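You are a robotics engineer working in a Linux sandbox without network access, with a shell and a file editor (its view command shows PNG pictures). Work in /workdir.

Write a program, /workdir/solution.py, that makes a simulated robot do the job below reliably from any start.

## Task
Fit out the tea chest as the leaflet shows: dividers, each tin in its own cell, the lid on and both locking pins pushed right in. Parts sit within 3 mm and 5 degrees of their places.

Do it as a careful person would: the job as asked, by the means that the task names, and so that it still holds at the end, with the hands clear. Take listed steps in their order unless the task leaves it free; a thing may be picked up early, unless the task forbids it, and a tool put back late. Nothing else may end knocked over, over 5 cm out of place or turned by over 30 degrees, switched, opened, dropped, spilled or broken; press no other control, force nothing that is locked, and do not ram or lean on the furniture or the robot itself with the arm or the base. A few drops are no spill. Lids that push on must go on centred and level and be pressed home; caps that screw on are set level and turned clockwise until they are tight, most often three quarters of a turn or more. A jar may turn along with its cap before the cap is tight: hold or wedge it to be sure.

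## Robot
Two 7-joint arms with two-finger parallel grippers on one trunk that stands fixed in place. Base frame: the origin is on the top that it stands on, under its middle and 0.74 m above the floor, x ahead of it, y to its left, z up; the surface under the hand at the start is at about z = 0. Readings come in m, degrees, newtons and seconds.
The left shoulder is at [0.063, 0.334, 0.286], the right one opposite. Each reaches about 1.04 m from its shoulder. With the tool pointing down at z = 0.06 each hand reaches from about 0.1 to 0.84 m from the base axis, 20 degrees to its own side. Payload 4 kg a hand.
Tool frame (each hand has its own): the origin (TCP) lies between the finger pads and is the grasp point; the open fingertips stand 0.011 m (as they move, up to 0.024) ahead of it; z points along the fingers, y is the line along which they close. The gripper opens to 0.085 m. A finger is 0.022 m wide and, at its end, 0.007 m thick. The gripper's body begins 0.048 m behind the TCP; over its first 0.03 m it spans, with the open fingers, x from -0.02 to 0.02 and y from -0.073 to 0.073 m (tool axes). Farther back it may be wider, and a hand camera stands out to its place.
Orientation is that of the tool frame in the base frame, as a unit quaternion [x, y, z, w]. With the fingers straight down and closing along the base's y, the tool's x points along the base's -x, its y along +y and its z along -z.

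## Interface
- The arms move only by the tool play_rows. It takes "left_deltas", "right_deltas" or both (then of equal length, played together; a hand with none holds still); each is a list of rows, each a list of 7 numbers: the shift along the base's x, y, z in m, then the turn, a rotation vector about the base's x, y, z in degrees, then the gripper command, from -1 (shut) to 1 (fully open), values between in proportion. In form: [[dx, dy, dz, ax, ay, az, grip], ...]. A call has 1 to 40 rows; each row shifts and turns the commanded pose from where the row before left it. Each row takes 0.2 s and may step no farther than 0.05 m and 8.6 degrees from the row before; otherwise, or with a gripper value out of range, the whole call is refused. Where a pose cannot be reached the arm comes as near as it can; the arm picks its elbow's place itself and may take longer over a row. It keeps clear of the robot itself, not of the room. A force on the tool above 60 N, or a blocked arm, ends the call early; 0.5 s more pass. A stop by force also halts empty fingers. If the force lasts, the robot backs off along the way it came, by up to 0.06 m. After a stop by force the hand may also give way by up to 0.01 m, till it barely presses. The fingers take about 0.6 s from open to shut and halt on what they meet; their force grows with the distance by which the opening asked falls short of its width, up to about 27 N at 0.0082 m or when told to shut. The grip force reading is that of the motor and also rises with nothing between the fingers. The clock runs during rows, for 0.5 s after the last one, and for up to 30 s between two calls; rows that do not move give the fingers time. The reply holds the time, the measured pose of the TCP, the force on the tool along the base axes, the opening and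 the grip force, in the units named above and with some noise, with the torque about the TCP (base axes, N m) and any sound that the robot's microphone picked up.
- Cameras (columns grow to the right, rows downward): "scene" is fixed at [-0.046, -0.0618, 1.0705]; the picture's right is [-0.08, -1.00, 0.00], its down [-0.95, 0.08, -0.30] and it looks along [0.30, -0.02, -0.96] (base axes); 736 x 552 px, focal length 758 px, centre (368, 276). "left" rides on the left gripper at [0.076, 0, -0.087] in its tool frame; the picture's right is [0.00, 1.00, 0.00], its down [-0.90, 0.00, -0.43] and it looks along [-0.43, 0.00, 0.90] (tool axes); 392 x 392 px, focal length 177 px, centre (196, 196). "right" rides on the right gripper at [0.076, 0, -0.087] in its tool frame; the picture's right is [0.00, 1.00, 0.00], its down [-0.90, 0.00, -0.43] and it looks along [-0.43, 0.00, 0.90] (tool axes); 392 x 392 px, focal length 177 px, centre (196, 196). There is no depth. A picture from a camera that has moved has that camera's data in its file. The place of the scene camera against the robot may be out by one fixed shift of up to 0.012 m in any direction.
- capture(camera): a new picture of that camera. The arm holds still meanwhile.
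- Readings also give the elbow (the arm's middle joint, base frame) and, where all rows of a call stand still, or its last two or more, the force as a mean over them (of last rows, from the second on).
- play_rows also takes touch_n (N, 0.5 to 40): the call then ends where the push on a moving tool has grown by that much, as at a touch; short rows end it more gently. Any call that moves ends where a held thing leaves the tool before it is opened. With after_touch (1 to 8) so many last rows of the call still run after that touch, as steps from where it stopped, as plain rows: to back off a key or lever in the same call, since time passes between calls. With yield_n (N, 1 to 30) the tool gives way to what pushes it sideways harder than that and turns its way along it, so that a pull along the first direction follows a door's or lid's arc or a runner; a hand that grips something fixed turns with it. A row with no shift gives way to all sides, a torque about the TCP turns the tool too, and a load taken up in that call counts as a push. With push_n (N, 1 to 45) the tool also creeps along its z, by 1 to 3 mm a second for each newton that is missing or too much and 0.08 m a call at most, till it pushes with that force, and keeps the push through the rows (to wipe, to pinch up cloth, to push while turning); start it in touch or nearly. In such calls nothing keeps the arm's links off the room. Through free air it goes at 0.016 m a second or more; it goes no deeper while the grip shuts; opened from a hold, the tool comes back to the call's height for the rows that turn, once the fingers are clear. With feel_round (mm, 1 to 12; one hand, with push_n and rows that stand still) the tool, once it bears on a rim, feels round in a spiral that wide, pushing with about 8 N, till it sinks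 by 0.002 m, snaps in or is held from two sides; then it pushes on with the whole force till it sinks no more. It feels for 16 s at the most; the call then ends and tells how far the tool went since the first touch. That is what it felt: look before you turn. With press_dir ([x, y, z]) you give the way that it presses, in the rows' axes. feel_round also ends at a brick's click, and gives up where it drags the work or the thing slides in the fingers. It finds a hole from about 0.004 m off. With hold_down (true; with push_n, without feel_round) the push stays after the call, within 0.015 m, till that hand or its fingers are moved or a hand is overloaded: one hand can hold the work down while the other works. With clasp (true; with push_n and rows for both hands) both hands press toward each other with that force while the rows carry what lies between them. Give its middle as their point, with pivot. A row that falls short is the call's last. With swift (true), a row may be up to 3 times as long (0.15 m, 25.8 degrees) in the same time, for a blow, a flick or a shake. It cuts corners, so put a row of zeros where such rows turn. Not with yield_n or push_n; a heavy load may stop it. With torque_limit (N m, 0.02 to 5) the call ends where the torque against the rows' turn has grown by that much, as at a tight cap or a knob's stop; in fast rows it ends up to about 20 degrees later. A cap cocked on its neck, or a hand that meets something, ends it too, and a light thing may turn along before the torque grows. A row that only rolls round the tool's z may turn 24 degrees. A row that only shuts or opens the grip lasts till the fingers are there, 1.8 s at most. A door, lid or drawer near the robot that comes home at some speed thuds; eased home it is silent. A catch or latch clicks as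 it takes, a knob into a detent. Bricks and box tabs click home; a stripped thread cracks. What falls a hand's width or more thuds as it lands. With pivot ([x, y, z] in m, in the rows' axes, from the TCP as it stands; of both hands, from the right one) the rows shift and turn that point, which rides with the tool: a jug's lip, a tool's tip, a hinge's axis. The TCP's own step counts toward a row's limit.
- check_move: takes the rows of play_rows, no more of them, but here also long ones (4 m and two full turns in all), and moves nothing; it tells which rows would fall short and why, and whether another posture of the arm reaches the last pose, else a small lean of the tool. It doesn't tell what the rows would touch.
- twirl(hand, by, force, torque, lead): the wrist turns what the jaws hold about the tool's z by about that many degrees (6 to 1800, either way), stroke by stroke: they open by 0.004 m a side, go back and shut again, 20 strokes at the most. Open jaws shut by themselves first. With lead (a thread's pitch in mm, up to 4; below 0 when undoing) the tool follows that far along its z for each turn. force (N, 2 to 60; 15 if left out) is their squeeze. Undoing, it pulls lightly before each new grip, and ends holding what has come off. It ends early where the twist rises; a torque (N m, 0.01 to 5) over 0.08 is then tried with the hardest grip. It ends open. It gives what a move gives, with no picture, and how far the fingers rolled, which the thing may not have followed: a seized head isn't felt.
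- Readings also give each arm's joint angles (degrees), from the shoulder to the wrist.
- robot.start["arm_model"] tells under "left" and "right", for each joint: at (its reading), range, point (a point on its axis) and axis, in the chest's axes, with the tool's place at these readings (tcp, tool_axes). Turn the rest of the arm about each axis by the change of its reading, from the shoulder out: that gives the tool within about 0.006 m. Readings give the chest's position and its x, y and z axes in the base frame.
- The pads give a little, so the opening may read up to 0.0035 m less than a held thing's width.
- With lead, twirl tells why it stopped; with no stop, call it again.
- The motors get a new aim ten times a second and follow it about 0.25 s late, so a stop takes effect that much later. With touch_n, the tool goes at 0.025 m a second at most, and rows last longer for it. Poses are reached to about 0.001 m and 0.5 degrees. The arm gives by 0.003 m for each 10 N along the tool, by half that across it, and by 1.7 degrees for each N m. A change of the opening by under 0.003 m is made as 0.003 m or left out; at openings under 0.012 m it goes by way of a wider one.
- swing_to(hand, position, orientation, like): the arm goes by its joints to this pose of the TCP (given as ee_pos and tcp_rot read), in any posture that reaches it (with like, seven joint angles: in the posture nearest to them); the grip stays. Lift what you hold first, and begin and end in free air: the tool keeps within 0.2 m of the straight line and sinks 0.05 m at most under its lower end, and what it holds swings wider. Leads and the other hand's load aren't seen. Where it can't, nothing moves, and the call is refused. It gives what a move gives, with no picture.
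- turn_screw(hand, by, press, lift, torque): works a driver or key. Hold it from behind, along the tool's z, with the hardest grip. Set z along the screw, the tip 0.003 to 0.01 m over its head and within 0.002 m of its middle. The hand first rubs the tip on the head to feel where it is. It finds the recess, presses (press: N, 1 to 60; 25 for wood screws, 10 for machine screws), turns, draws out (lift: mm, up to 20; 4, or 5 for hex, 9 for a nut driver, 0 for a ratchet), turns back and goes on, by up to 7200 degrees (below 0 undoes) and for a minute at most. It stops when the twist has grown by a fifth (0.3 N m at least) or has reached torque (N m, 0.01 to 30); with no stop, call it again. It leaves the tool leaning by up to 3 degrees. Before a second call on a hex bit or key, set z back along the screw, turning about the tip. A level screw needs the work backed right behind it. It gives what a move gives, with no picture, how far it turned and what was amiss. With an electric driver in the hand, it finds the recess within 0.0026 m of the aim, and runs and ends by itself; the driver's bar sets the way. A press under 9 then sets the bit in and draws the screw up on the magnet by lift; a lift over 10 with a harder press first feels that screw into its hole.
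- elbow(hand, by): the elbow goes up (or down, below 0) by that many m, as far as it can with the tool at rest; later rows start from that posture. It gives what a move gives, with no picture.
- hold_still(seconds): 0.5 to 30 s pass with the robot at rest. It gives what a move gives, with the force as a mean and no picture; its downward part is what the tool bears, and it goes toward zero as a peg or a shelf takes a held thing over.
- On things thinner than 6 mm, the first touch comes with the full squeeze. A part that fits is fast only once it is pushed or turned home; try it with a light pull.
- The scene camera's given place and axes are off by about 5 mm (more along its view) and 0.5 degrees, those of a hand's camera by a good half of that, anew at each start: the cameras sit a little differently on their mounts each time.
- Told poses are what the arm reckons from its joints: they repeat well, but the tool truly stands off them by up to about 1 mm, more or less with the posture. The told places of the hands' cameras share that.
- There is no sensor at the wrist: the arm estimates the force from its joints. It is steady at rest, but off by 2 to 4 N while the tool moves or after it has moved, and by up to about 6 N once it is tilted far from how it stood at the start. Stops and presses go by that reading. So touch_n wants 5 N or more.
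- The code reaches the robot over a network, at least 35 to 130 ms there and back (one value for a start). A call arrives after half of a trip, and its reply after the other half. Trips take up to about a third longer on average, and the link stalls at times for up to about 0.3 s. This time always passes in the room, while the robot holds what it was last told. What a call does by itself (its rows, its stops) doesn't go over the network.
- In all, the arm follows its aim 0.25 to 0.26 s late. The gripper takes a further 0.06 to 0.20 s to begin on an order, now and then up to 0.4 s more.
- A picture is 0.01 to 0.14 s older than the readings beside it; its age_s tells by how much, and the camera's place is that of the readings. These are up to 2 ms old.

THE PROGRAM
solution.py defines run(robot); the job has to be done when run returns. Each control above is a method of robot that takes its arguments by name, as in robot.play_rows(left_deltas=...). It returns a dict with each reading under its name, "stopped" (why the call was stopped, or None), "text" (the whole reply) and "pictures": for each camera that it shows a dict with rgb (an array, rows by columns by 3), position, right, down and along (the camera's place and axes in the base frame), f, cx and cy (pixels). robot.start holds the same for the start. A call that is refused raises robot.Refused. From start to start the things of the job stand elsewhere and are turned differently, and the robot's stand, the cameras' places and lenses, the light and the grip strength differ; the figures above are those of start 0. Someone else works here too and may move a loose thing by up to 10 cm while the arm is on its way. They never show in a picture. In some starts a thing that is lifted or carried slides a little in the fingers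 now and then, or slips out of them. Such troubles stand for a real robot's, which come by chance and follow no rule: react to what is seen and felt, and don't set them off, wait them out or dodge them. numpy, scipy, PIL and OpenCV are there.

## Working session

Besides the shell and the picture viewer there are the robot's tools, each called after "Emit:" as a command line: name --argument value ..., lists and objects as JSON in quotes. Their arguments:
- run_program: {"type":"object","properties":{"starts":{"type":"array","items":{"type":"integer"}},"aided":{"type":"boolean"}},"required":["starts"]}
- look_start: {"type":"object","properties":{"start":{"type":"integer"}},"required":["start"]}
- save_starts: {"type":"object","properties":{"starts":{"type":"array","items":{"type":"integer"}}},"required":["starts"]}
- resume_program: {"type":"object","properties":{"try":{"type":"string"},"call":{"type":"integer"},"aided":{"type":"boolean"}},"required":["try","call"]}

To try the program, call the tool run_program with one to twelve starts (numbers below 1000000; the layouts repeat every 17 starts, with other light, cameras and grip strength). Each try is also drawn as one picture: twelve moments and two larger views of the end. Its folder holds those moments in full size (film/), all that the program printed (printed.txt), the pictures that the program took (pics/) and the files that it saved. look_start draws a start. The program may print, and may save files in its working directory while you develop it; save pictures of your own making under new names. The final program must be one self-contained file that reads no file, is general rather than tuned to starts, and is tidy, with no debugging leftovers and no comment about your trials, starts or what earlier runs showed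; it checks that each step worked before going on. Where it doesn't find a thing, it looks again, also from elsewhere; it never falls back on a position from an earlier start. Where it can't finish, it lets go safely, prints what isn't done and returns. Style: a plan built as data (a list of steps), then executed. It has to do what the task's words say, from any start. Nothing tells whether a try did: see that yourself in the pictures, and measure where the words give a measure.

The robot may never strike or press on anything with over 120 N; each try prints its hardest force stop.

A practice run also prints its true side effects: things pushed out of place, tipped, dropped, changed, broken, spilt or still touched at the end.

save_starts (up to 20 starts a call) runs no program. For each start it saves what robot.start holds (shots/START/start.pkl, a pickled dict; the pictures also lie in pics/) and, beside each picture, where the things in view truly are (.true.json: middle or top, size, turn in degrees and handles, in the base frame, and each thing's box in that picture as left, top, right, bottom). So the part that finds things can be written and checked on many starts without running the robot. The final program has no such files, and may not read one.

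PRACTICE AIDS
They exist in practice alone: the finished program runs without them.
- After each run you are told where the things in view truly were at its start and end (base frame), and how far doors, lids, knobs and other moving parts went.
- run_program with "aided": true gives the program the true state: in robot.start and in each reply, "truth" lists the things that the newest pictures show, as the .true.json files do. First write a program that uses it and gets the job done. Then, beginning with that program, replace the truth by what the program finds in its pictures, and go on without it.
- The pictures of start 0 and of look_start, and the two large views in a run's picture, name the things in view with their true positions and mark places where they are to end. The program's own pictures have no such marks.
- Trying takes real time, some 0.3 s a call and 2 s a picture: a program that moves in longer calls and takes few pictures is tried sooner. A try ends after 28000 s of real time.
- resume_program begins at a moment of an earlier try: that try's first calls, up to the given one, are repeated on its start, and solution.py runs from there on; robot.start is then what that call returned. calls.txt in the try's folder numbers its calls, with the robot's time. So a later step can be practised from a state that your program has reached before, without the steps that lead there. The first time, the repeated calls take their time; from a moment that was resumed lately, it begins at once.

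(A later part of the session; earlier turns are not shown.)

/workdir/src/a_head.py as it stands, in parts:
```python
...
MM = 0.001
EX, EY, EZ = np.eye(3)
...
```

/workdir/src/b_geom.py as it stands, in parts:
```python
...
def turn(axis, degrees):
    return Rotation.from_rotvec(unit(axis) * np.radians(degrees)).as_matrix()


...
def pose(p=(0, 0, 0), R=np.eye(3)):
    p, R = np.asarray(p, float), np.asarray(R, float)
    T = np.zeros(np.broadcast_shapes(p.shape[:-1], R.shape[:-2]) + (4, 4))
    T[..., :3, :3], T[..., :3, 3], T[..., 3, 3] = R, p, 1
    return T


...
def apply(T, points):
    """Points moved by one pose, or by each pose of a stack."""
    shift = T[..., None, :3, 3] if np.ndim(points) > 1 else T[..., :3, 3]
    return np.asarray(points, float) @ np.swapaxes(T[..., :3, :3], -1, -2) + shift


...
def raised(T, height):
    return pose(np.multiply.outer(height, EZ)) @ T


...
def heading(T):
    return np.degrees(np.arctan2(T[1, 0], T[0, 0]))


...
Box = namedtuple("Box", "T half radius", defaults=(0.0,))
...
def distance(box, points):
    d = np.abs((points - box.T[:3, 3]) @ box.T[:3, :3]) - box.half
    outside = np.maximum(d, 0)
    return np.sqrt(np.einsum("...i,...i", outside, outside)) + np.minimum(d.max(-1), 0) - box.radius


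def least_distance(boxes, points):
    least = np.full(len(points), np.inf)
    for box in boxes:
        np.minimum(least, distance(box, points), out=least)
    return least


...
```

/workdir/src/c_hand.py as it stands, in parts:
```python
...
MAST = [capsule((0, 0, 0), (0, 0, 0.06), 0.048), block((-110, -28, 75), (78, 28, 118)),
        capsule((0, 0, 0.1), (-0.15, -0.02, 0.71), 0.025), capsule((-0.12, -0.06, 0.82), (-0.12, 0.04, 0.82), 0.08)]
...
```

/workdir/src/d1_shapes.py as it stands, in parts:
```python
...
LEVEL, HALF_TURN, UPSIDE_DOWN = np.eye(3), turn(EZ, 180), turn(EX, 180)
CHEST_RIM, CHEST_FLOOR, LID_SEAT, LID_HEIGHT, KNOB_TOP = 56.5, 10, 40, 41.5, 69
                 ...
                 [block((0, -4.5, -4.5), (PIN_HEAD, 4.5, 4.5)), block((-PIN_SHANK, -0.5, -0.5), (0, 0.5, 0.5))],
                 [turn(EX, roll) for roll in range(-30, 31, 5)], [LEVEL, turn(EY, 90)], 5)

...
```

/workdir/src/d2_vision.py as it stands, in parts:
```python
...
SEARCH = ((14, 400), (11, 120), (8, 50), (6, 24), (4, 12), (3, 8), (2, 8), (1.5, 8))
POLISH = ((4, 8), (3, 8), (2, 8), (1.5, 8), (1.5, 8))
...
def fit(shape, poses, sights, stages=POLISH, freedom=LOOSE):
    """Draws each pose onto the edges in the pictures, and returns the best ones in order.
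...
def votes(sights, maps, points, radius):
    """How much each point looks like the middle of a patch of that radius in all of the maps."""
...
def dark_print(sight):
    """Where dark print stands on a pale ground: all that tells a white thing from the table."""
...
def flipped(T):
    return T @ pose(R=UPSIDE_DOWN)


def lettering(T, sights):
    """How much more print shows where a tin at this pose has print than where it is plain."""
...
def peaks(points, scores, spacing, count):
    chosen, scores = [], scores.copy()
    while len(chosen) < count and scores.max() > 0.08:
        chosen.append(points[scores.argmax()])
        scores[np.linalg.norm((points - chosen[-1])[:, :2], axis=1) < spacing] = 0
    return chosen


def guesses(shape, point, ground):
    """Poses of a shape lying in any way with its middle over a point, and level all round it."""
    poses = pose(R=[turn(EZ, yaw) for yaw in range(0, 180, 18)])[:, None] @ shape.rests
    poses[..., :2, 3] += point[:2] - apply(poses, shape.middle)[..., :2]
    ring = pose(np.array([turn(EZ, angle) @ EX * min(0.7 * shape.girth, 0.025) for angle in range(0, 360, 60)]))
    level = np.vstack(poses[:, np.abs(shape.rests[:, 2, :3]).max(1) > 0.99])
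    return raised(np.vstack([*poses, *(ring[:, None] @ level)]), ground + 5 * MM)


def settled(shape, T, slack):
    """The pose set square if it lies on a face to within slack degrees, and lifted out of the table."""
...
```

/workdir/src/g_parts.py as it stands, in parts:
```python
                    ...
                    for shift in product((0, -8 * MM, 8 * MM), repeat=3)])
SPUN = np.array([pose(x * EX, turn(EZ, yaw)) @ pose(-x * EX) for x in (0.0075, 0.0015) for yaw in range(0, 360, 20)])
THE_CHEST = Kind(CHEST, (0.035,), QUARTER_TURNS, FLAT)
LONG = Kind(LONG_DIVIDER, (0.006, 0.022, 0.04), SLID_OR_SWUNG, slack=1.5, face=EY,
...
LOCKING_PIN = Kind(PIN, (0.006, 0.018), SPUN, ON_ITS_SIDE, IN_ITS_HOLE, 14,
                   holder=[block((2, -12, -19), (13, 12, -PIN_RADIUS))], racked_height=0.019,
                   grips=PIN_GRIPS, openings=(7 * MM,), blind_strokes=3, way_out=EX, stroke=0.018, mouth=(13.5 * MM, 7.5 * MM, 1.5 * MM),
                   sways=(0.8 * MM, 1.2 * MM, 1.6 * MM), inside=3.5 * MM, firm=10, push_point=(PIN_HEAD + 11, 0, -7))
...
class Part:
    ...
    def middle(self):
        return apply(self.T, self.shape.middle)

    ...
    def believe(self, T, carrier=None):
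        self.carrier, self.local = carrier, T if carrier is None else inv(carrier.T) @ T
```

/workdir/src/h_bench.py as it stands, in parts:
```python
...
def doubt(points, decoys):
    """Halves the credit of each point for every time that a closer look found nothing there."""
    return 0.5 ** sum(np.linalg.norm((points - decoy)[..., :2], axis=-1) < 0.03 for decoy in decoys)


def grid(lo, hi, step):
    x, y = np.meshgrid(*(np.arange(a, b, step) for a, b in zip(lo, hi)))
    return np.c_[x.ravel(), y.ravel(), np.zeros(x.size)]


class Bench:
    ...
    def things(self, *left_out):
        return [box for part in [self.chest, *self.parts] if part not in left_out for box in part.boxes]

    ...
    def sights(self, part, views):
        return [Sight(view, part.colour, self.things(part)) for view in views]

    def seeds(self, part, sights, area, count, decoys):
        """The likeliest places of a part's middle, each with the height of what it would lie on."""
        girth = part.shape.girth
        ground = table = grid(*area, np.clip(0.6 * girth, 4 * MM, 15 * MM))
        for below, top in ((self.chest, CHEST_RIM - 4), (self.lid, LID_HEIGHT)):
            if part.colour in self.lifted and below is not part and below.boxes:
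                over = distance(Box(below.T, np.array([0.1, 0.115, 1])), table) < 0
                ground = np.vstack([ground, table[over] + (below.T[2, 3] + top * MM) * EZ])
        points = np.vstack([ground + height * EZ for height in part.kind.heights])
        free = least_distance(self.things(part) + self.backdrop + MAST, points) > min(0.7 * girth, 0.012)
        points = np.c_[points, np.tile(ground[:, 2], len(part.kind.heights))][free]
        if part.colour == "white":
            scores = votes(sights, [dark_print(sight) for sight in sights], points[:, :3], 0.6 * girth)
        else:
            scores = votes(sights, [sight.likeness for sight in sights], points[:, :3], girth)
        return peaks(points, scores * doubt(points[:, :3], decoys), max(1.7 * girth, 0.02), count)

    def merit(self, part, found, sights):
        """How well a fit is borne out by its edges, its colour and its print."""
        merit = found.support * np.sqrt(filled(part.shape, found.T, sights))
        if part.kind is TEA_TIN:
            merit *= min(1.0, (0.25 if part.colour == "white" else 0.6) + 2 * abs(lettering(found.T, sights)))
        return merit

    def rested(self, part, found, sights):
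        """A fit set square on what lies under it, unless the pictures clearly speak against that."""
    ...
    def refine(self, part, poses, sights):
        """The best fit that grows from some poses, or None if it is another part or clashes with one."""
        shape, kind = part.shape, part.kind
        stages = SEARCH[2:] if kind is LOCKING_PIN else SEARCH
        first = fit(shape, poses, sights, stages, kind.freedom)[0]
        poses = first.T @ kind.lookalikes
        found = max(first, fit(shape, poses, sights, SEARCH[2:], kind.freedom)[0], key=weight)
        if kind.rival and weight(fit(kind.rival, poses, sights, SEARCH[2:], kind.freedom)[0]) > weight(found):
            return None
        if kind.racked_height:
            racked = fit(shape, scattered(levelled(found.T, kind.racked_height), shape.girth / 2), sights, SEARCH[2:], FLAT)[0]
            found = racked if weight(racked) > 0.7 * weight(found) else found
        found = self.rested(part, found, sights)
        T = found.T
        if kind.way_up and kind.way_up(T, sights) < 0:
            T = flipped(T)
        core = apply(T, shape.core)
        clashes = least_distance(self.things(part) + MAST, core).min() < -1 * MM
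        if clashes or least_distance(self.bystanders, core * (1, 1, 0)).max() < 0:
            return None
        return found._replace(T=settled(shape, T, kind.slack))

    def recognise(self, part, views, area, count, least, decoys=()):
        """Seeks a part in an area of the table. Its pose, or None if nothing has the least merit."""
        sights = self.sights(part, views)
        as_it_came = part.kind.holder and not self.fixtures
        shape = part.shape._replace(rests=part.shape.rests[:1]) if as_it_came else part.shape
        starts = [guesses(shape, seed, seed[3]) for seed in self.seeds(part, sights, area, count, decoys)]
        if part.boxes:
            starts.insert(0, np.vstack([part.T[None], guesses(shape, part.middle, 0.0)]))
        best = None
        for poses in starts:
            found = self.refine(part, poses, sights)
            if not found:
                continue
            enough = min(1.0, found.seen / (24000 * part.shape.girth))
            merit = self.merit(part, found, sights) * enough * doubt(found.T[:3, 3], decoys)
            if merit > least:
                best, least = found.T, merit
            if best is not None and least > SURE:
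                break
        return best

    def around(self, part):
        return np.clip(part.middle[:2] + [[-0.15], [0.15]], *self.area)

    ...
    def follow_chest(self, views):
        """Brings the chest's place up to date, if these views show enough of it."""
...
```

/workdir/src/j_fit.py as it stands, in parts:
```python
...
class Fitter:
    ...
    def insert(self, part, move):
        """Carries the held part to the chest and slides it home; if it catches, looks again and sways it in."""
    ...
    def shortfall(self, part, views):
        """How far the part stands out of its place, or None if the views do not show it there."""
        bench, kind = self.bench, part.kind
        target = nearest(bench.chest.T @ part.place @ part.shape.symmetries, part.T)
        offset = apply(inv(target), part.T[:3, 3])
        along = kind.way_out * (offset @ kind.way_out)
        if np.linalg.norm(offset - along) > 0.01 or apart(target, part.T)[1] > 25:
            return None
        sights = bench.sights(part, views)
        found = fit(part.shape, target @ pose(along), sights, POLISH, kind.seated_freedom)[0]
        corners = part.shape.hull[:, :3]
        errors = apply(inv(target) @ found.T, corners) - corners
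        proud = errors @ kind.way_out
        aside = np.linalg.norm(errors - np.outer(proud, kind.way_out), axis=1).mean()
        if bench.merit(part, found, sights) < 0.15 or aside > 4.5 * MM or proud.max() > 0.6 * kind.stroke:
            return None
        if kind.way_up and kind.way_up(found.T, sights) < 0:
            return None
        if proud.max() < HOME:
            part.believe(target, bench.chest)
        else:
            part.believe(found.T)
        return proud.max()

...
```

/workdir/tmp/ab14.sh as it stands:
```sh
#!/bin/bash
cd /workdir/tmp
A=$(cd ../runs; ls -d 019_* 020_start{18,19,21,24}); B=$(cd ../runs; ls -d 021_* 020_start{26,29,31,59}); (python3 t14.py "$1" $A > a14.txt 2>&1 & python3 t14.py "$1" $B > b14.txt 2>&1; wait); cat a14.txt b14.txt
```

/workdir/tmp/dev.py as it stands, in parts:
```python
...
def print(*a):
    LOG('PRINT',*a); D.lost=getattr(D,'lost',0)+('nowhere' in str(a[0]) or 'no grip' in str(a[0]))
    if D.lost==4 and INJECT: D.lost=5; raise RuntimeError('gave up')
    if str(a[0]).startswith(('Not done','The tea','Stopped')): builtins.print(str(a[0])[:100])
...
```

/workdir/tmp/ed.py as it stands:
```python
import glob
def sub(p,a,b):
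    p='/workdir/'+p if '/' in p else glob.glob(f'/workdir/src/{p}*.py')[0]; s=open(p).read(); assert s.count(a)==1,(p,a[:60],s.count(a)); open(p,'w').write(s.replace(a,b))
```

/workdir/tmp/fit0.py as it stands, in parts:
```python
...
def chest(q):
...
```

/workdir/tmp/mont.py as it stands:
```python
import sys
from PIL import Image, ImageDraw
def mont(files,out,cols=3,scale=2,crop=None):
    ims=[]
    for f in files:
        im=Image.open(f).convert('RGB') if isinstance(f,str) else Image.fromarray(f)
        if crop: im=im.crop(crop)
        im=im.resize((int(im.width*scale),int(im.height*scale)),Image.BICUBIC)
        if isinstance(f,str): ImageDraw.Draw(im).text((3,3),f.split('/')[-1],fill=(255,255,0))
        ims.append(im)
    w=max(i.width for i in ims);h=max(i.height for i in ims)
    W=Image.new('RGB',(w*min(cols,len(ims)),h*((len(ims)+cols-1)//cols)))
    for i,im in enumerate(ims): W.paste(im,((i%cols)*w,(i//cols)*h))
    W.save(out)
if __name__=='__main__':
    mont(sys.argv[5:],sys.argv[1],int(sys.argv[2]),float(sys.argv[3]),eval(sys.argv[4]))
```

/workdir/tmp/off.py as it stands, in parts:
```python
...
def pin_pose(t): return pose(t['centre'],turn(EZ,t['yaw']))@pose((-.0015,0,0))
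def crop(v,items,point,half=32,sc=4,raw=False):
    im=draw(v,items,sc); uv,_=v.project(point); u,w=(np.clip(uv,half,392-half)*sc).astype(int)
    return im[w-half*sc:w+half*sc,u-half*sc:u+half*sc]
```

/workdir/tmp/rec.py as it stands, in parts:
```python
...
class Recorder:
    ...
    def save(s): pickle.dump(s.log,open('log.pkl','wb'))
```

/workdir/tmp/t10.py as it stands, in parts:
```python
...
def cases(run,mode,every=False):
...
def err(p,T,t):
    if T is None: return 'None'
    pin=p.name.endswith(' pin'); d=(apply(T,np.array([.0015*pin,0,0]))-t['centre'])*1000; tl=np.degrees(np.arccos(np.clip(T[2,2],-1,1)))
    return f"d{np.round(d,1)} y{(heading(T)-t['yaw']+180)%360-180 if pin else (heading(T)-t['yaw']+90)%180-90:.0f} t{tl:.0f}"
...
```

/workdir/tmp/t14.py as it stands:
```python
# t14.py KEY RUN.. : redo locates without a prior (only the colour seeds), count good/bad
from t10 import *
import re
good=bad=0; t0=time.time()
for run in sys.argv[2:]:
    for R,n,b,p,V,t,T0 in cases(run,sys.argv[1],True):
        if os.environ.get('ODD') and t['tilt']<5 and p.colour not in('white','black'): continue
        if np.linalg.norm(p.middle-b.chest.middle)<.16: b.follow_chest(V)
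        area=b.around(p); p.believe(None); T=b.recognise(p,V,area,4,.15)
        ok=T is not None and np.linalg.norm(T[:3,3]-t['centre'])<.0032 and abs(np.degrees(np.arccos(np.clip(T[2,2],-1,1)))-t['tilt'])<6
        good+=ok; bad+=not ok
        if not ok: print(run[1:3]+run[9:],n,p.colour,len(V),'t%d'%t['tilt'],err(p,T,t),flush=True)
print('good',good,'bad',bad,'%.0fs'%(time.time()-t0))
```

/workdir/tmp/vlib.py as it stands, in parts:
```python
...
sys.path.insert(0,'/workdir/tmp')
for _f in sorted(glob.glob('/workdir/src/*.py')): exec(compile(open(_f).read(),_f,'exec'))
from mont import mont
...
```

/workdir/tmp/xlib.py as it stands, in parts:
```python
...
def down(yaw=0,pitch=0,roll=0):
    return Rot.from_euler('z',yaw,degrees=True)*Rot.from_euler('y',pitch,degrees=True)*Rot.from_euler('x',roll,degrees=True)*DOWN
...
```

```bash
cd /workdir/tmp && cat > q9.py <<'EOF'
# q9.py KEY RUN:n .. : debug recognise (no prior) at logged locates
from t10 import *
rows=[]
for a in sys.argv[2:]:
  for R,n,b,p,V,t,T0 in cases(a.split(':')[0],sys.argv[1],True):
    if n!=int(a.split(':')[1]): continue
    if np.linalg.norm(p.middle-b.chest.middle)<.16: b.follow_chest(V)
    print(a,p.name,t['centre'],t['tilt'],[v.n for v in V]); area=b.around(p); p.believe(None); S=b.sights(p,V); res=[]
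    for s in b.seeds(p,S,area,4,()):
        P=guesses(p.shape,s,s[3]); f1=fit(p.shape,P,S,SEARCH,p.kind.freedom)[0]; f=b.refine(p,P,S)
        print('  ',np.round((s[:3]-t['centre'])*1000),'first',err(p,f1.T,t),'%.2f'%f1.support,'| ',f and (err(p,f.T,t),'sup %.2f seen %.0f merit %.2f let %.2f'%(f.support,f.seen,b.merit(p,f,S),lettering(f.T,S))))
        res.append(f or f1)
    f=max(res,key=lambda f:b.merit(p,f,S)); ims=[crop(v,[(p.shape,f.T)],np.array(t['centre']),62,2) for v in V]; rows.append(np.hstack(ims+[ims[0]*0]*(3-len(ims))))
rows+=[rows[0]*0]*(len(rows)%2)
Image.fromarray(np.vstack([np.hstack(rows[i:i+2]) for i in range(0,len(rows),2)])).save('/workdir/tmp/a.png')
EOF
python3 q9.py " tin" 020_start29:470 020_start29:681 020_start29:707 020_start29:758 021_start47:506 021_start71:571
```

```text
020_start29:470 black tin [0.058, -0.431, 0.032] 0 [468, 470]
   [ -94. -105.   -7.] first d[-108.  -112.9    2. ] y65 t157 0.30 |  ('d[-105.1 -111.7    8.9] y-28 t24', 'sup 0.32 seen 252 merit 0.21 let -0.04')
   [  -4. -114.   30.] first d[  -4.5 -107.    -6.7] y90 t176 0.14 |  ('d[  12.4 -106.4   -0.5] y-81 t0', 'sup 0.15 seen 570 merit 0.03 let 0.00')
   [ -49. -114.   12.] first d[ -54.7 -116.7   16.3] y8 t70 0.23 |  ('d[ -57.9 -117.5   15. ] y8 t70', 'sup 0.29 seen 394 merit 0.18 let 0.05')
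   [ -49. -142.   12.] first d[ -61.8 -148.7   14.1] y1 t109 0.27 |  ('d[ -67.9 -144.5    7. ] y62 t71', 'sup 0.35 seen 133 merit 0.20 let 0.00')
020_start29:681 white tin [0.196, 0.283, 0.019] 90 [676, 678, 681]
   [  3. -32.   6.] first d[-1.3 -6.8  4.4] y86 t96 0.14 |  ('d[  1.2 -13.6  -0.5] y-88 t90', 'sup 0.17 seen 871 merit 0.06 let 0.05')
   [ 39. -23.   6.] first d[ 17.9 -24.8  11.2] y86 t174 0.13 |  ('d[ 17.7 -28.2  12.5] y-87 t0', 'sup 0.12 seen 927 merit 0.03 let -0.00')
   [30. 31.  6.] first d[16.4 28.8  7. ] y-49 t90 0.08 |  ('d[16.8 22.6  2.4] y-48 t86', 'sup 0.10 seen 880 merit 0.07 let 0.24')
   [57. 13. 25.] first d[64.7 -0.2 -0.4] y-36 t82 0.07 |  ('d[61.1  0.3  3.9] y-42 t94', 'sup 0.10 seen 944 merit 0.02 let 0.00')
020_start29:707 white tin [0.174, -0.099, 0.019] 90 [704, 707]
   [-6.  5.  6.] first d[-0.6  2.2 -0.1] y1 t88 0.39 |  ('d[-0.3  1.6 -0.5] y-1 t90', 'sup 0.32 seen 584 merit 0.15 let 0.12')
   [30. 14.  6.] first d[46.4 -3.1  2.9] y-2 t90 0.30 |  ('d[ 46.4 -10.4   6.3] y-7 t89', 'sup 0.32 seen 622 merit 0.09 let 0.02')
   [ 21. -31.   6.] first d[ 42.6 -20.2  15.7] y90 t11 0.24 |  ('d[ 42.6 -20.2  16.2] y90 t11', 'sup 0.24 seen 656 merit 0.09 let -0.07')
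   [-24. -22.   6.] first d[-10.3  -6.6   1.8] y90 t96 0.21 |  ('d[-7.1 -7.8 -0.5] y89 t90', 'sup 0.22 seen 600 merit 0.20 let 0.35')
020_start29:758 white tin [0.289, -0.175, 0.042] 0 [756, 758]
   [ -86. -150.   29.] first d[ -82.6 -154.9  -13.2] y87 t16 0.17 |  ('d[ -82.6 -150.3   -3.6] y86 t16', 'sup 0.17 seen 410 merit 0.06 let -0.05')
   [-41. 138. -17.] first d[-34.6 142.7  -3.1] y-1 t172 0.12 |  ('d[-41.3 139.3   4.6] y-2 t9', 'sup 0.16 seen 371 merit 0.05 let 0.05')
   [ -50. -105.   72.] first d[ -47.1 -111.1   38.2] y86 t84 0.15 |  ('d[ -47.1 -110.2   38.8] y85 t97', 'sup 0.16 seen 551 merit 0.05 let 0.09')
   [  4. 129. -17.] first d[  3.4 116.5 -35.8] y32 t101 0.30 |  ('d[  3.4 116.5  -9.7] y32 t101', 'sup 0.30 seen 260 merit 0.09 let 0.03')
021_start47:506 green tin [0.203, 0.233, 0.019] 90 [503, 506]
   [-15. -14.   6.] first d[-2.2 -0.6 -1.5] y0 t90 0.40 |  ('d[-2.2 -0.6  2.3] y0 t90', 'sup 0.40 seen 594 merit 0.37 let 0.55')
   [12. -5. 25.] first d[-2.1 -0.6 -1.8] y0 t90 0.39 |  ('d[-2.2 -0.6  2.4] y0 t89', 'sup 0.41 seen 593 merit 0.37 let 0.55')
   [-15.  13.   6.] first d[-0.8 -0.9 -3.9] y47 t86 0.33 |  ('d[-0.   1.6  7.5] y49 t94', 'sup 0.39 seen 506 merit 0.33 let 0.19')
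   [147.  31.   6.] first d[159.9  35.7  16.9] y-28 t86 0.14 |  None
021_start71:571 blue tin [0.299, -0.196, 0.069] 90 [566, 568, 571]
   [  3. -23.   2.] first d[-10.1 -16.8 -18.7] y-3 t162 0.27 |  None
   [12.  4.  2.] first d[ -5.2 -11.9 -22.7] y-8 t157 0.27 |  None
   [-24. -23.   2.] first d[-12.4 -17.  -41.5] y85 t90 0.30 |  None
   [-15.   4.  -7.] first d[-10.9 -19.3 -39.5] y-79 t91 0.29 |  None
```

View /workdir/tmp/a.png

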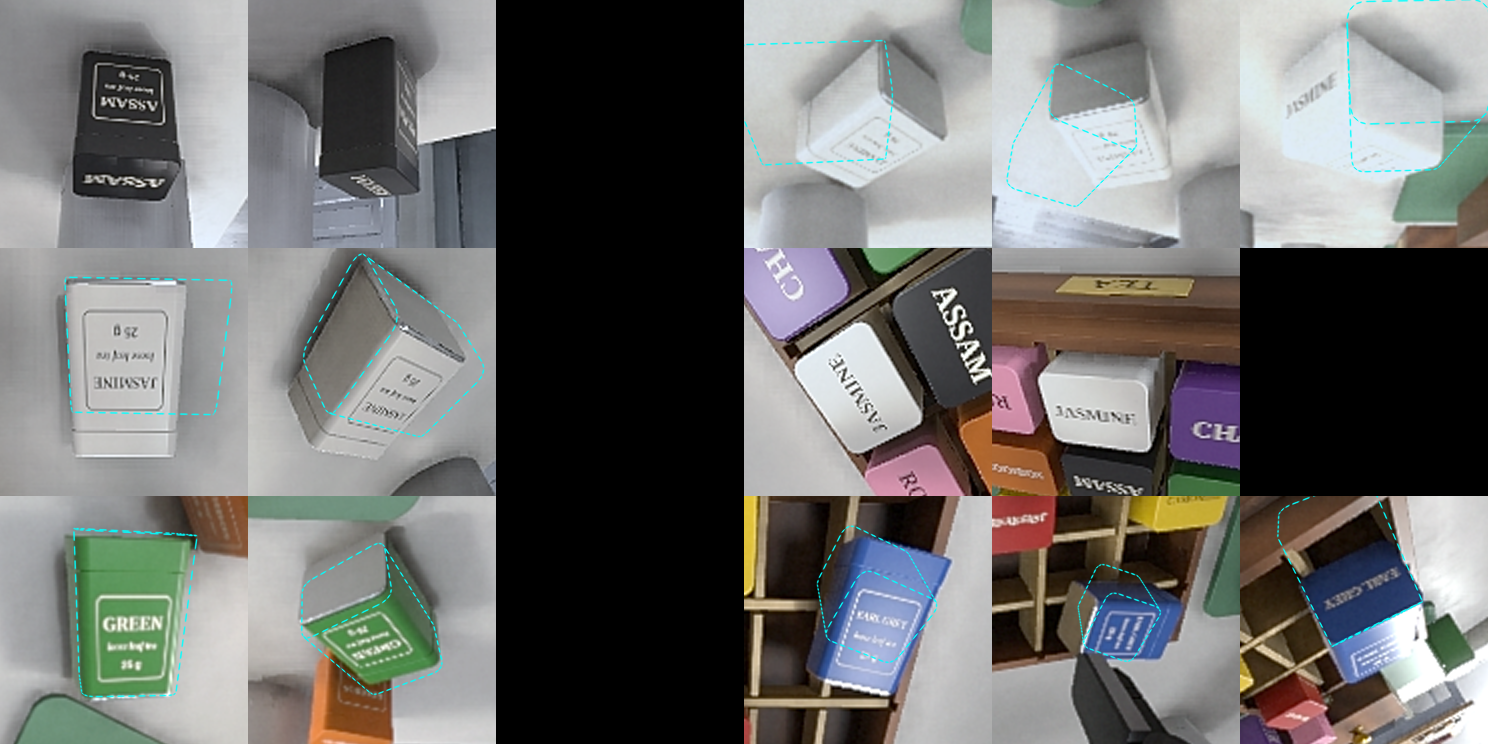

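```bash
cd /workdir/tmp && python3 - <<'EOF'
from ed import sub
sub('h_','''        T = found.T
        if kind.way_up and kind.way_up(T, sights) < 0:
            T = flipped(T)
        core = apply(T, shape.core)''','''        if kind.way_up and kind.way_up(found.T, sights) < 0:
            found = self.rested(part, fit(shape, flipped(found.T), sights, POLISH, kind.freedom)[0], sights)
        core = apply(found.T, shape.core)''')
sub('h_','return found._replace(T=settled(shape, T, kind.slack))','return found._replace(T=settled(shape, found.T, kind.slack))')
sub('h_','''    def seeds(self, part, sights, area, count, decoys):
        """The likeliest places of a part's middle, each with the height of what it would lie on."""
        girth = part.shape.girth
        ground = table = grid(*area, np.clip(0.6 * girth, 4 * MM, 15 * MM))
        for below, top in ((self.chest, CHEST_RIM - 4), (self.lid, LID_HEIGHT)):
            if part.colour in self.lifted and below is not part and below.boxes:
                over = distance(Box(below.T, np.array([0.1, 0.115, 1])), table) < 0
                ground = np.vstack([ground, table[over] + (below.T[2, 3] + top * MM) * EZ])
        points = np.vstack([ground + height * EZ for height in part.kind.heights])
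        free = least_distance(self.things(part) + self.backdrop + MAST, points) > min(0.7 * girth, 0.012)
        points = np.c_[points, np.tile(ground[:, 2], len(part.kind.heights))][free]
        if part.colour == "white":
            scores = votes(sights, [dark_print(sight) for sight in sights], points[:, :3], 0.6 * girth)
        else:
            scores = votes(sights, [sight.likeness for sight in sights], points[:, :3], girth)
        return peaks(points, scores * doubt(points[:, :3], decoys), max(1.7 * girth, 0.02), count)
''','''    def grounds(self, part, points):
        """Under each of some points, the table and the top of whatever a part may have fallen on there."""
        ground = table = np.reshape(points, (-1, 3)) * (1, 1, 0)
        for below, top in ((self.chest, CHEST_RIM - 4), (self.lid, LID_HEIGHT)):
            if part.colour in self.lifted and below is not part and below.boxes:
                over = distance(Box(below.T, np.array([0.1, 0.115, 1])), table) < 0
                ground = np.vstack([ground, table[over] + (below.T[2, 3] + top * MM) * EZ])
        return ground

    def seeds(self, part, sights, area, count, decoys):
        """The likeliest places of a part's middle."""
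        girth = part.shape.girth
        ground = self.grounds(part, grid(*area, np.clip(0.6 * girth, 4 * MM, 15 * MM)))
        points = np.vstack([ground + height * EZ for height in part.kind.heights])
        points = points[least_distance(self.things(part) + self.backdrop + MAST, points) > min(0.7 * girth, 0.012)]
        if part.colour == "white":
            scores = votes(sights, [dark_print(sight) for sight in sights], points, 0.6 * girth)
        else:
            scores = votes(sights, [sight.likeness for sight in sights], points, girth)
        return peaks(points, scores * doubt(points, decoys), max(1.7 * girth, 0.02), count)
''')
sub('h_','''        starts = [guesses(shape, seed, seed[3]) for seed in self.seeds(part, sights, area, count, decoys)]
        if part.boxes:
            starts.insert(0, np.vstack([part.T[None], guesses(shape, part.middle, 0.0)]))''','''        starts = [guesses(shape, self.grounds(part, seed)) for seed in self.seeds(part, sights, area, count, decoys)]
        if part.boxes:
            starts.insert(0, np.vstack([part.T[None], guesses(shape, self.grounds(part, part.middle))]))''')
sub('d2','''def guesses(shape, point, ground):
    """Poses of a shape lying in any way with its middle over a point, and level all round it."""
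    poses = pose(R=[turn(EZ, yaw) for yaw in range(0, 180, 18)])[:, None] @ shape.rests
    poses[..., :2, 3] += point[:2] - apply(poses, shape.middle)[..., :2]
    ring = pose(np.array([turn(EZ, angle) @ EX * min(0.7 * shape.girth, 0.025) for angle in range(0, 360, 60)]))
    level = np.vstack(poses[:, np.abs(shape.rests[:, 2, :3]).max(1) > 0.99])
    return raised(np.vstack([*poses, *(ring[:, None] @ level)]), ground + 5 * MM)''','''def guesses(shape, points):
    """Poses of a shape lying in any way on each of some points, and lying on a face all round them."""
    poses = np.vstack(pose(R=[turn(EZ, yaw) for yaw in range(0, 180, 18)])[:, None] @ shape.rests)
    poses[:, :2, 3] -= apply(poses, shape.middle)[:, :2]
    ring = pose(np.array([turn(EZ, angle) @ EX * min(0.7 * shape.girth, 0.025) for angle in range(0, 360, 60)]))
    poses = np.vstack([poses, *(ring[:, None] @ poses[np.abs(poses[:, 2, :3]).max(1) > 0.99])])
    return np.vstack(pose(points + 5 * MM * EZ)[:, None] @ poses)''')
EOF
sed -i 's/guesses(p.shape,s,s\[3\])/guesses(p.shape,b.grounds(p,s))/' q9.py; ODD=1 ./ab14.sh " tin"; echo PINS; ./ab14.sh " pin"; echo DIV;  ./ab14.sh "divider"; echo LID; ./ab14.sh lid
```

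```text
2018 680 white 2 t0 None
good 54 bad 1 26s
2029 470 black 2 t0 d[-104.6 -111.7    8.9] y-28 t24
2029 681 white 3 t90 None
2029 707 white 2 t90 d[-7.1 -7.8 -0.5] y89 t90
2029 758 white 2 t0 None
good 61 bad 4 33s
PINS
1917 719 ivory 2 t0 d[ 0.4 -8.3  2. ] y94 t90
1940 663 ivory 2 t0 d[-0.2 -4.2 -0.1] y-91 t90
1956 676 ivory 2 t0 d[ 0.5 -5.   7.4] y-82 t90
1962 561 ivory 2 t0 d[-0.5 -5.5 -4.8] y96 t90
1962 610 ivory 2 t6 d[-0.6 -0.6 -0.3] y-0 t0
2018 774 ivory 2 t0 d[ 1.7 -7.  -5.5] y-69 t90
2018 796 ivory 2 t17 None
2018 820 ivory 2 t0 d[-43.7 -66.7  -1.5] y56 t0
2018 878 ivory 2 t60 d[-0.2  0.2 -0.2] y-0 t0
2018 920 ivory 2 t173 d[-0.2 -0.4 -0.2] y-0 t0
2018 942 ivory 2 t4 d[ 4.6 -6.6  8.3] y113 t89
good 13 bad 11 9s
2029 886 ivory 2 t177 d[ 0.3 -0.  -0.2] y-0 t0
2031 790 ivory 2 t14 d[ 0.   0.1 -0.3] y1 t0
2171 1019 ivory 2 t52 d[ 0.8  0.4 -0.1] y-1 t0
2171 1077 ivory 2 t172 d[ 0.3  1.  -0.2] y-0 t0
2178 616 ivory 2 t3 d[3.8 1.8 5.2] y-20 t90
2178 679 ivory 2 t4 d[ 3.6 -3.5 -1.5] y89 t90
2178 707 ivory 2 t7 d[-0.1  0.  -0.3] y3 t0
2179 961 ivory 2 t62 d[ 0.3 -0.7 -0.1] y-0 t0
2179 987 ivory 2 t60 d[ 1.1  0.  -0.1] y3 t0
2179 1015 ivory 2 t30 d[-2.7 -6.2  7.5] y-129 t90
2179 1042 ivory 3 t30 d[ 0.1  0.4 -0.2] y-4 t0
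good 24 bad 11 14s
DIV
good 58 bad 0 30s
2031 332 maple 2 t0 d[-3.4  0.1 -0.8] y0 t0
2167 261 maple 2 t0 None
2179 203 maple 3 t72 d[-0.3  0.   3.3] y-0 t68
2179 243 maple 3 t77 d[ 0.1 -0.5  3.2] y-0 t71
good 80 bad 4 49s
LID
1917 677 walnut 2 t0 d[  0.4   0.1 -35.2] y90 t0
1930 590 walnut 2 t0 d[  0.   -0.1 -35.2] y-90 t0
1937 509 walnut 2 t0 d[ -0.3  -0.4 -35.2] y-90 t0
1940 588 walnut 2 t0 d[ -0.6   0.3 -35.2] y-90 t0
1956 641 walnut 2 t0 d[  0.3  -0.1 -35.1] y-90 t0
1961 626 walnut 2 t0 d[ -0.9   1.  -35. ] y-90 t0
1962 525 walnut 2 t0 d[ -0.3  -0.3 -35.1] y90 t0
1966 670 walnut 2 t0 d[  0.1  -0.1 -35.2] y90 t0
2018 715 walnut 2 t0 d[ -0.4  -0.1 -35.3] y90 t0
2018 733 walnut 2 t0 d[ -0.2  -0.3 -35.2] y90 t0
2019 613 walnut 2 t0 d[  0.5   0.7 -35.1] y-90 t0
2024 562 walnut 2 t0 d[ -0.9  -0.2 -35.1] y90 t0
2024 767 walnut 3 t19 d[ -9.8  -6.6 -32.6] y88 t19
good 0 bad 13 7s
2029 767 walnut 2 t0 d[  0.4  -0.1 -35.2] y-90 t0
2031 645 walnut 2 t0 d[ -0.6  -0.9 -34.9] y90 t0
2147 787 walnut 2 t0 d[  1.2  -1.5 -35.3] y90 t0
2147 807 walnut 2 t0 d[  0.5  -0.9 -35.2] y89 t0
2157 709 walnut 2 t0 d[  0.7  -0.4 -35.2] y-90 t0
2157 728 walnut 2 t0 d[  0.3   0.4 -35.1] y90 t0
2167 689 walnut 2 t0 d[ -1.    0.3 -35.1] y-90 t0
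2167 712 walnut 2 t0 d[ -0.8   0.  -33.9] y90 t0
2171 944 walnut 2 t0 d[  0.3  -0.3 -35.1] y90 t0
2173 677 walnut 2 t0 d[ -0.5   0.  -35.1] y-90 t0
2173 696 walnut 2 t0 d[ -0.5   0.5 -35.3] y-90 t0
2178 550 walnut 2 t0 d[  1.1   0.8 -35.1] y-90 t0
2178 569 walnut 2 t25 d[ -6.4 -11.9 -31.7] y-90 t25
2178 589 walnut 2 t0 d[  0.3  -0.6 -34.5] y-90 t0
2179 863 walnut 2 t0 d[ -0.2  -0.1 -35. ] y90 t0
good 0 bad 15 9s
```

```bash
cd /workdir/tmp && sed -i "s#sorted(glob.glob('/workdir/src/\*.py'))#sorted(glob.glob('/workdir/'+__import__('os').environ.get('SRC','src')+'/*.py'))#" vlib.py && python3 - <<'EOF'
from ed import sub
sub('tmp/t14.py',"ok=T is not None and np.linalg.norm(T[:3,3]-t['centre'])<.0032 and abs(np.degrees(np.arccos(np.clip(T[2,2],-1,1)))-t['tilt'])<6",
"pin=p.name.endswith(' pin'); ok=T is not None and np.linalg.norm(apply(T,np.array([.0015*pin,0,.035*(p.name=='lid')]))-t['centre'])<.0032 and (abs((heading(T)-t['yaw']+180)%360-180)<8 if pin else abs(np.degrees(np.arccos(np.clip(T[2,2],-1,1)))-t['tilt'])<6)")
sub('tmp/t14.py',"area=b.around(p); p.believe(None);","area=b.around(p); os.environ.get('PRIOR') or p.believe(None);")
EOF
echo OLD; SRC=bak/src_run021 ./ab14.sh " pin"; echo NEW; ./ab14.sh " pin"; echo NEW prior; PRIOR=1 ./ab14.sh " pin"; echo OLD div; SRC=bak/src_run021 ./ab14.sh divider
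```

```text
OLD
1962 561 ivory 2 t0 d[ -0.5 -12.2  -0.2] y179 t0
2018 796 ivory 2 t17 None
2018 846 ivory 2 t90 d[-0.3  0.6 -0.5] y-134 t90
2018 942 ivory 2 t4 d[ 4.7 -6.6  8.4] y98 t88
good 20 bad 4 8s
2147 866 ivory 3 t90 d[ 0.3  1.2 -0.5] y-31 t90
2157 805 ivory 2 t90 d[ 0.3  0.8 -0.5] y-15 t90
2179 1015 ivory 2 t30 d[-2.7 -6.2  7.5] y-129 t90
good 32 bad 3 12s
NEW
1917 719 ivory 2 t0 d[ 0.4 -8.3  2. ] y94 t90
1940 663 ivory 2 t0 d[-0.2 -4.2 -0.1] y-91 t90
1956 676 ivory 2 t0 d[ 0.5 -5.   7.4] y-82 t90
1962 561 ivory 2 t0 d[-0.5 -5.5 -4.8] y96 t90
2018 774 ivory 2 t0 d[ 1.7 -7.  -5.5] y-69 t90
2018 796 ivory 2 t17 None
2018 820 ivory 2 t0 d[-43.7 -66.7  -1.5] y56 t0
2018 846 ivory 2 t90 d[-0.5  0.6 -0.5] y-129 t90
2018 942 ivory 2 t4 d[ 4.6 -6.6  8.3] y113 t89
good 15 bad 9 9s
2147 866 ivory 3 t90 d[ 0.3  1.1 -0.5] y-34 t90
2157 805 ivory 2 t90 d[ 0.3  0.8 -0.5] y-15 t90
2178 616 ivory 2 t3 d[3.8 1.8 5.2] y-20 t90
2178 679 ivory 2 t4 d[ 3.6 -3.5 -1.5] y89 t90
2179 1015 ivory 2 t30 d[-2.7 -6.2  7.5] y-129 t90
good 30 bad 5 13s
NEW prior
2018 796 ivory 2 t17 d[ 0.6 -1.3  4. ] y3 t0
2018 846 ivory 2 t90 d[-0.4  0.6 -0.5] y-123 t90
good 22 bad 2 8s
2147 866 ivory 3 t90 d[ 0.4  1.2 -0.5] y162 t90
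2157 805 ivory 2 t90 d[ 0.3  0.8 -0.5] y-17 t90
good 33 bad 2 14s
OLD div
good 58 bad 0 27s
2031 332 maple 2 t0 d[-3.4  0.1 -0.8] y0 t0
2147 391 maple 3 t0 None
2167 261 maple 2 t0 None
2179 203 maple 3 t72 d[-0.3  0.   3.3] y-0 t68
2179 243 maple 3 t77 d[ 0.1 -0.5  3.2] y-0 t71
good 79 bad 5 44s
```

```bash
cd /workdir/tmp && python3 - <<'EOF'
from ed import sub
sub('d2','POLISH = ','FINE_SEARCH = ((8, 300), (6, 200), (4, 100), (3, 40), (2, 16), (1.5, 8))\nPOLISH = ')
sub('h_','stages = SEARCH[2:] if kind is LOCKING_PIN else SEARCH','stages = FINE_SEARCH if kind is LOCKING_PIN else SEARCH')
EOF
./ab14.sh " pin"
```

```text
1962 561 ivory 2 t0 d[-0.3 -5.2  7.5] y-89 t90
2018 796 ivory 2 t17 None
2018 820 ivory 2 t0 d[3.2 4.9 7.5] y-21 t90
2018 846 ivory 2 t90 d[-0.5  0.6 -0.5] y-100 t90
2018 942 ivory 2 t4 d[ 4.6 -6.6  8.3] y113 t89
good 19 bad 5 9s
2029 886 ivory 2 t177 d[-2.  -4.5 16.7] y-163 t90
2147 866 ivory 3 t90 d[ 0.4  1.1 -0.5] y-56 t90
2157 805 ivory 2 t90 d[ 0.   0.7 10.9] y-172 t90
2173 771 ivory 2 t3 d[2.7 2.1 7.7] y-0 t0
2173 836 ivory 2 t0 d[ 0.3 -6.6  2.4] y-118 t88
2178 679 ivory 2 t4 d[ 3.3 -3.8 -1.5] y73 t90
2179 938 ivory 2 t0 d[  0.3 -12.7  -0.2] y-179 t0
2179 1015 ivory 2 t30 d[-2.7 -6.1  7.5] y-119 t90
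good 27 bad 8 14s
```

```bash
cd /workdir/tmp && cat > q11.py <<'EOF'
from t10 import *
rows=[]
for a in sys.argv[1:]:
  for R,n,b,p,V,t,T0 in cases(a.split(':')[0],' pin',True):
    if n!=int(a.split(':')[1]): continue
    if np.linalg.norm(p.middle-b.chest.middle)<.16: b.follow_chest(V)
    area=b.around(p); p.believe(None); S=b.sights(p,V); res=[]
    ft=fit(p.shape,pin_pose(t),S,POLISH,p.kind.freedom)[0]
    print(a,t['centre'],t['tilt'],'TRUE sup %.2f seen %.0f merit %.2f'%(ft.support,ft.seen,b.merit(p,ft,S)))
    for s in b.seeds(p,S,area,2,()):
        P=guesses(p.shape,b.grounds(p,s)); f1=fit(p.shape,P,S,FINE_SEARCH,p.kind.freedom)[0]; f=b.refine(p,P,S)
        print('  ',np.round((s[:3]-t['centre'])*1000),'first',err(p,f1.T,t),'%.2f'%f1.support,'| ',f and (err(p,f.T,t),'sup %.2f seen %.0f merit %.2f'%(f.support,f.seen,b.merit(p,f,S))))
        res.append(f or f1)
    f=res[0]; ims=[crop(v,[(p.shape,f.T)],np.array(t['centre']),25,5) for v in V]; rows.append(np.hstack(ims[-2:]))
rows+=[rows[0]*0]*(-len(rows)%3)
Image.fromarray(np.vstack([np.hstack(rows[i:i+3]) for i in range(0,len(rows),3)])).save('/workdir/tmp/a.png')
EOF
python3 q11.py 019_start62:561 020_start18:{796,820,942} 020_start29:886 021_start73:{771,836} 021_start79:{938,1015}
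```

```text
019_start62:561 [0.43, -0.224, 0.019] 0 TRUE sup 0.49 seen 195 merit 0.47
   [ 2. -6. -1.] first d[ 0.2 -7.5  4.7] y-89 t90 0.33 |  ('d[-0.3 -5.2  7.5] y-89 t90', 'sup 0.25 seen 172 merit 0.24')
   [106. -50.  -1.] first d[103.6 -52.3  -3.8] y144 t0 0.20 |  ('d[103.6 -52.3  -3.8] y144 t0', 'sup 0.20 seen 54 merit 0.16')
020_start18:796 [0.424, -0.182, 0.015] 17 TRUE sup 0.35 seen 147 merit 0.32
   [  95. -111.    3.] first d[ 100.7 -120.4    0.9] y29 t0 0.28 |  ('d[ 100.  -117.4    4. ] y29 t0', 'sup 0.28 seen 47 merit 0.26')
   [ 103. -131.   -9.] first d[ 102.3 -132.    -5.1] y12 t0 0.30 |  ('d[ 100.2 -117.7    4. ] y29 t0', 'sup 0.28 seen 47 merit 0.25')
020_start18:820 [0.462, 0.15, 0.006] 0 TRUE sup 0.41 seen 159 merit 0.40
   [6. 6. 0.] first d[3.9 5.  2.8] y-20 t91 0.28 |  ('d[3.2 4.9 7.5] y-21 t90', 'sup 0.18 seen 136 merit 0.17')
   [-42. -62.   0.] first d[-43.5 -67.4  -2.4] y55 t0 0.25 |  ('d[-43.5 -67.4  -1.5] y55 t0', 'sup 0.25 seen 99 merit 0.20')
020_start18:942 [0.511, -0.288, 0.006] 4 TRUE sup 0.38 seen 152 merit 0.38
   [ 2. -2.  0.] first d[ 4.2 -6.2  6. ] y124 t90 0.28 |  ('d[ 4.6 -6.6  8.3] y113 t89', 'sup 0.28 seen 134 merit 0.27')
   [ 90. 142.  12.] first d[ 90.4 145.2  10.5] y-161 t0 0.19 |  None
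020_start29:886 [0.449, -0.329, 0.015] 177 TRUE sup 0.42 seen 161 merit 0.38
   [-2. -6.  3.] first d[-2.  -4.5 16.7] y-163 t90 0.31 |  ('d[-2.  -4.5 16.7] y-163 t90', 'sup 0.31 seen 160 merit 0.27')
   [ 106. -114.    3.] first d[ 117.2 -113.6   -9.8] y158 t0 0.18 |  None
021_start73:771 [0.421, 0.099, 0.006] 3 TRUE sup 0.40 seen 153 merit 0.39
   [ 3. 11.  0.] first d[2.7 2.1 7.7] y-0 t0 0.38 |  ('d[2.7 2.1 7.7] y-0 t0', 'sup 0.38 seen 159 merit 0.37')
   [ 3. -9.  0.] first d[ 0.3  1.1 -1.3] y1 t1 0.41 |  ('d[ 0.6  1.1 -0.3] y-0 t0', 'sup 0.39 seen 153 merit 0.38')
021_start73:836 [0.442, -0.124, 0.019] 0 TRUE sup 0.41 seen 225 merit 0.40
   [ 1. -5. -1.] first d[ 0.3 -6.6  2.4] y-118 t88 0.26 |  ('d[ 0.3 -6.6  2.4] y-118 t88', 'sup 0.26 seen 198 merit 0.24')
   [-19. 135.  68.] first d[-20.6 132.6  71. ] y-92 t90 0.20 |  ('d[-20.6 132.6  71. ] y-92 t90', 'sup 0.20 seen 74 merit 0.15')
021_start79:938 [0.43, -0.224, 0.019] 0 TRUE sup 0.43 seen 221 merit 0.42
   [ 2. -6. -1.] first d[ 0.8 -7.9  3.7] y-136 t88 0.26 |  ('d[  0.3 -12.7  -0.2] y-179 t0', 'sup 0.29 seen 228 merit 0.28')
   [ 82. -62.  -1.] first d[ 84.5 -69.4  -6.2] y121 t0 0.15 |  None
021_start79:1015 [0.364, -0.094, 0.006] 30 TRUE sup 0.31 seen 145 merit 0.31
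   [-2. -6.  0.] first d[-3.8 -6.6  2.7] y-118 t89 0.31 |  ('d[-2.7 -6.1  7.5] y-119 t90', 'sup 0.21 seen 132 merit 0.21')
   [-46.  22.  64.] first d[-38.6  25.2  49.3] y139 t0 0.19 |  None
```

View /workdir/tmp/a.png

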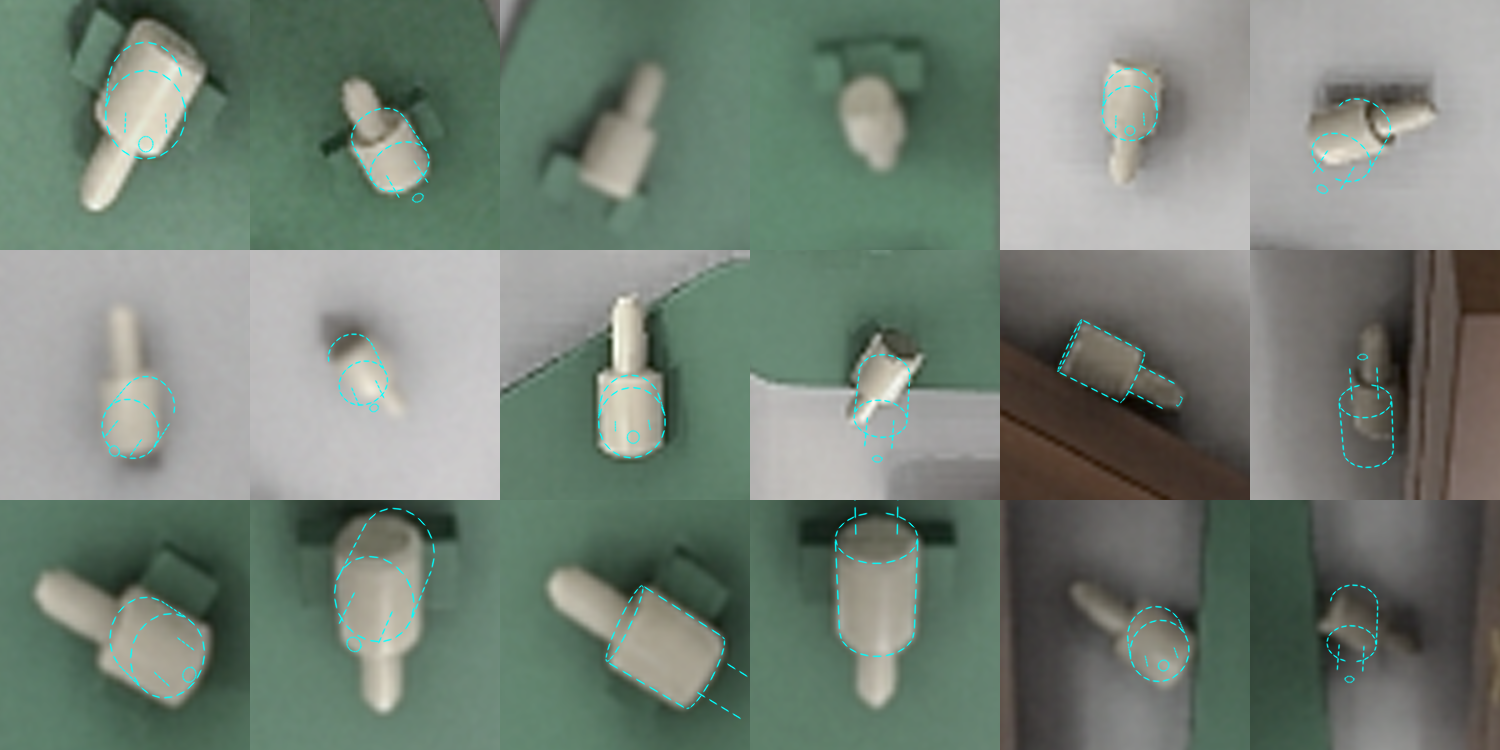

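```bash
cd /workdir/tmp && python3 - <<'EOF'
from ed import sub
sub('d1','[LEVEL, turn(EY, 90)], 5)','[LEVEL, HALF_TURN, turn(EY, 90)], 5)')
sub('h_','''        shape = part.shape._replace(rests=part.shape.rests[:1]) if as_it_came else part.shape
''','''        rests = part.shape.rests
        shape = part.shape._replace(rests=rests[rests[:, 2, 2] > 0.99] if as_it_came else rests)
''')
sub('g_','''SPUN = np.array([pose(x * EX, turn(EZ, yaw)) @ pose(-x * EX) for x in (0.0075, 0.0015) for yaw in range(0, 360, 20)])
''','''# A pin may be mistaken for one that is turned about its head or its middle, or that stands up or lies down.
SPUN = np.array([pose(x * EX, turn(EY, pitch) @ turn(EZ, yaw)) @ pose(-x * EX)
                 for x, pitch, yaw in product((0.0075, 0.0015), (0, -90, 90), range(0, 360, 20)) if pitch <= 0 or not yaw])
''')
EOF
./ab14.sh " pin"; sed -i 's/stages = FINE_SEARCH if kind is LOCKING_PIN else SEARCH/stages = SEARCH[2:] if kind is LOCKING_PIN else SEARCH/' ../src/h_bench.py; echo narrow;  ./ab14.sh " pin"
```

```text
2018 796 ivory 2 t17 None
2018 846 ivory 2 t90 d[-0.5  0.6 -0.5] y-100 t90
good 22 bad 2 9s
2147 866 ivory 3 t90 d[ 0.4  1.1 -0.5] y-48 t90
2157 805 ivory 2 t90 d[ 0.   0.7 10.9] y-172 t90
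2173 771 ivory 2 t3 d[2.7 2.1 7.7] y-0 t0
2178 616 ivory 2 t3 d[13.4  0.1 -0.2] y-178 t0
good 31 bad 4 14s
narrow
2018 796 ivory 2 t17 None
2018 846 ivory 2 t90 d[-0.5  0.6 -0.5] y-129 t90
good 22 bad 2 8s
2147 866 ivory 3 t90 d[ 0.3  1.1 -0.5] y-34 t90
2157 805 ivory 2 t90 d[ 0.3  0.8 -0.5] y-15 t90
good 33 bad 2 13s
```

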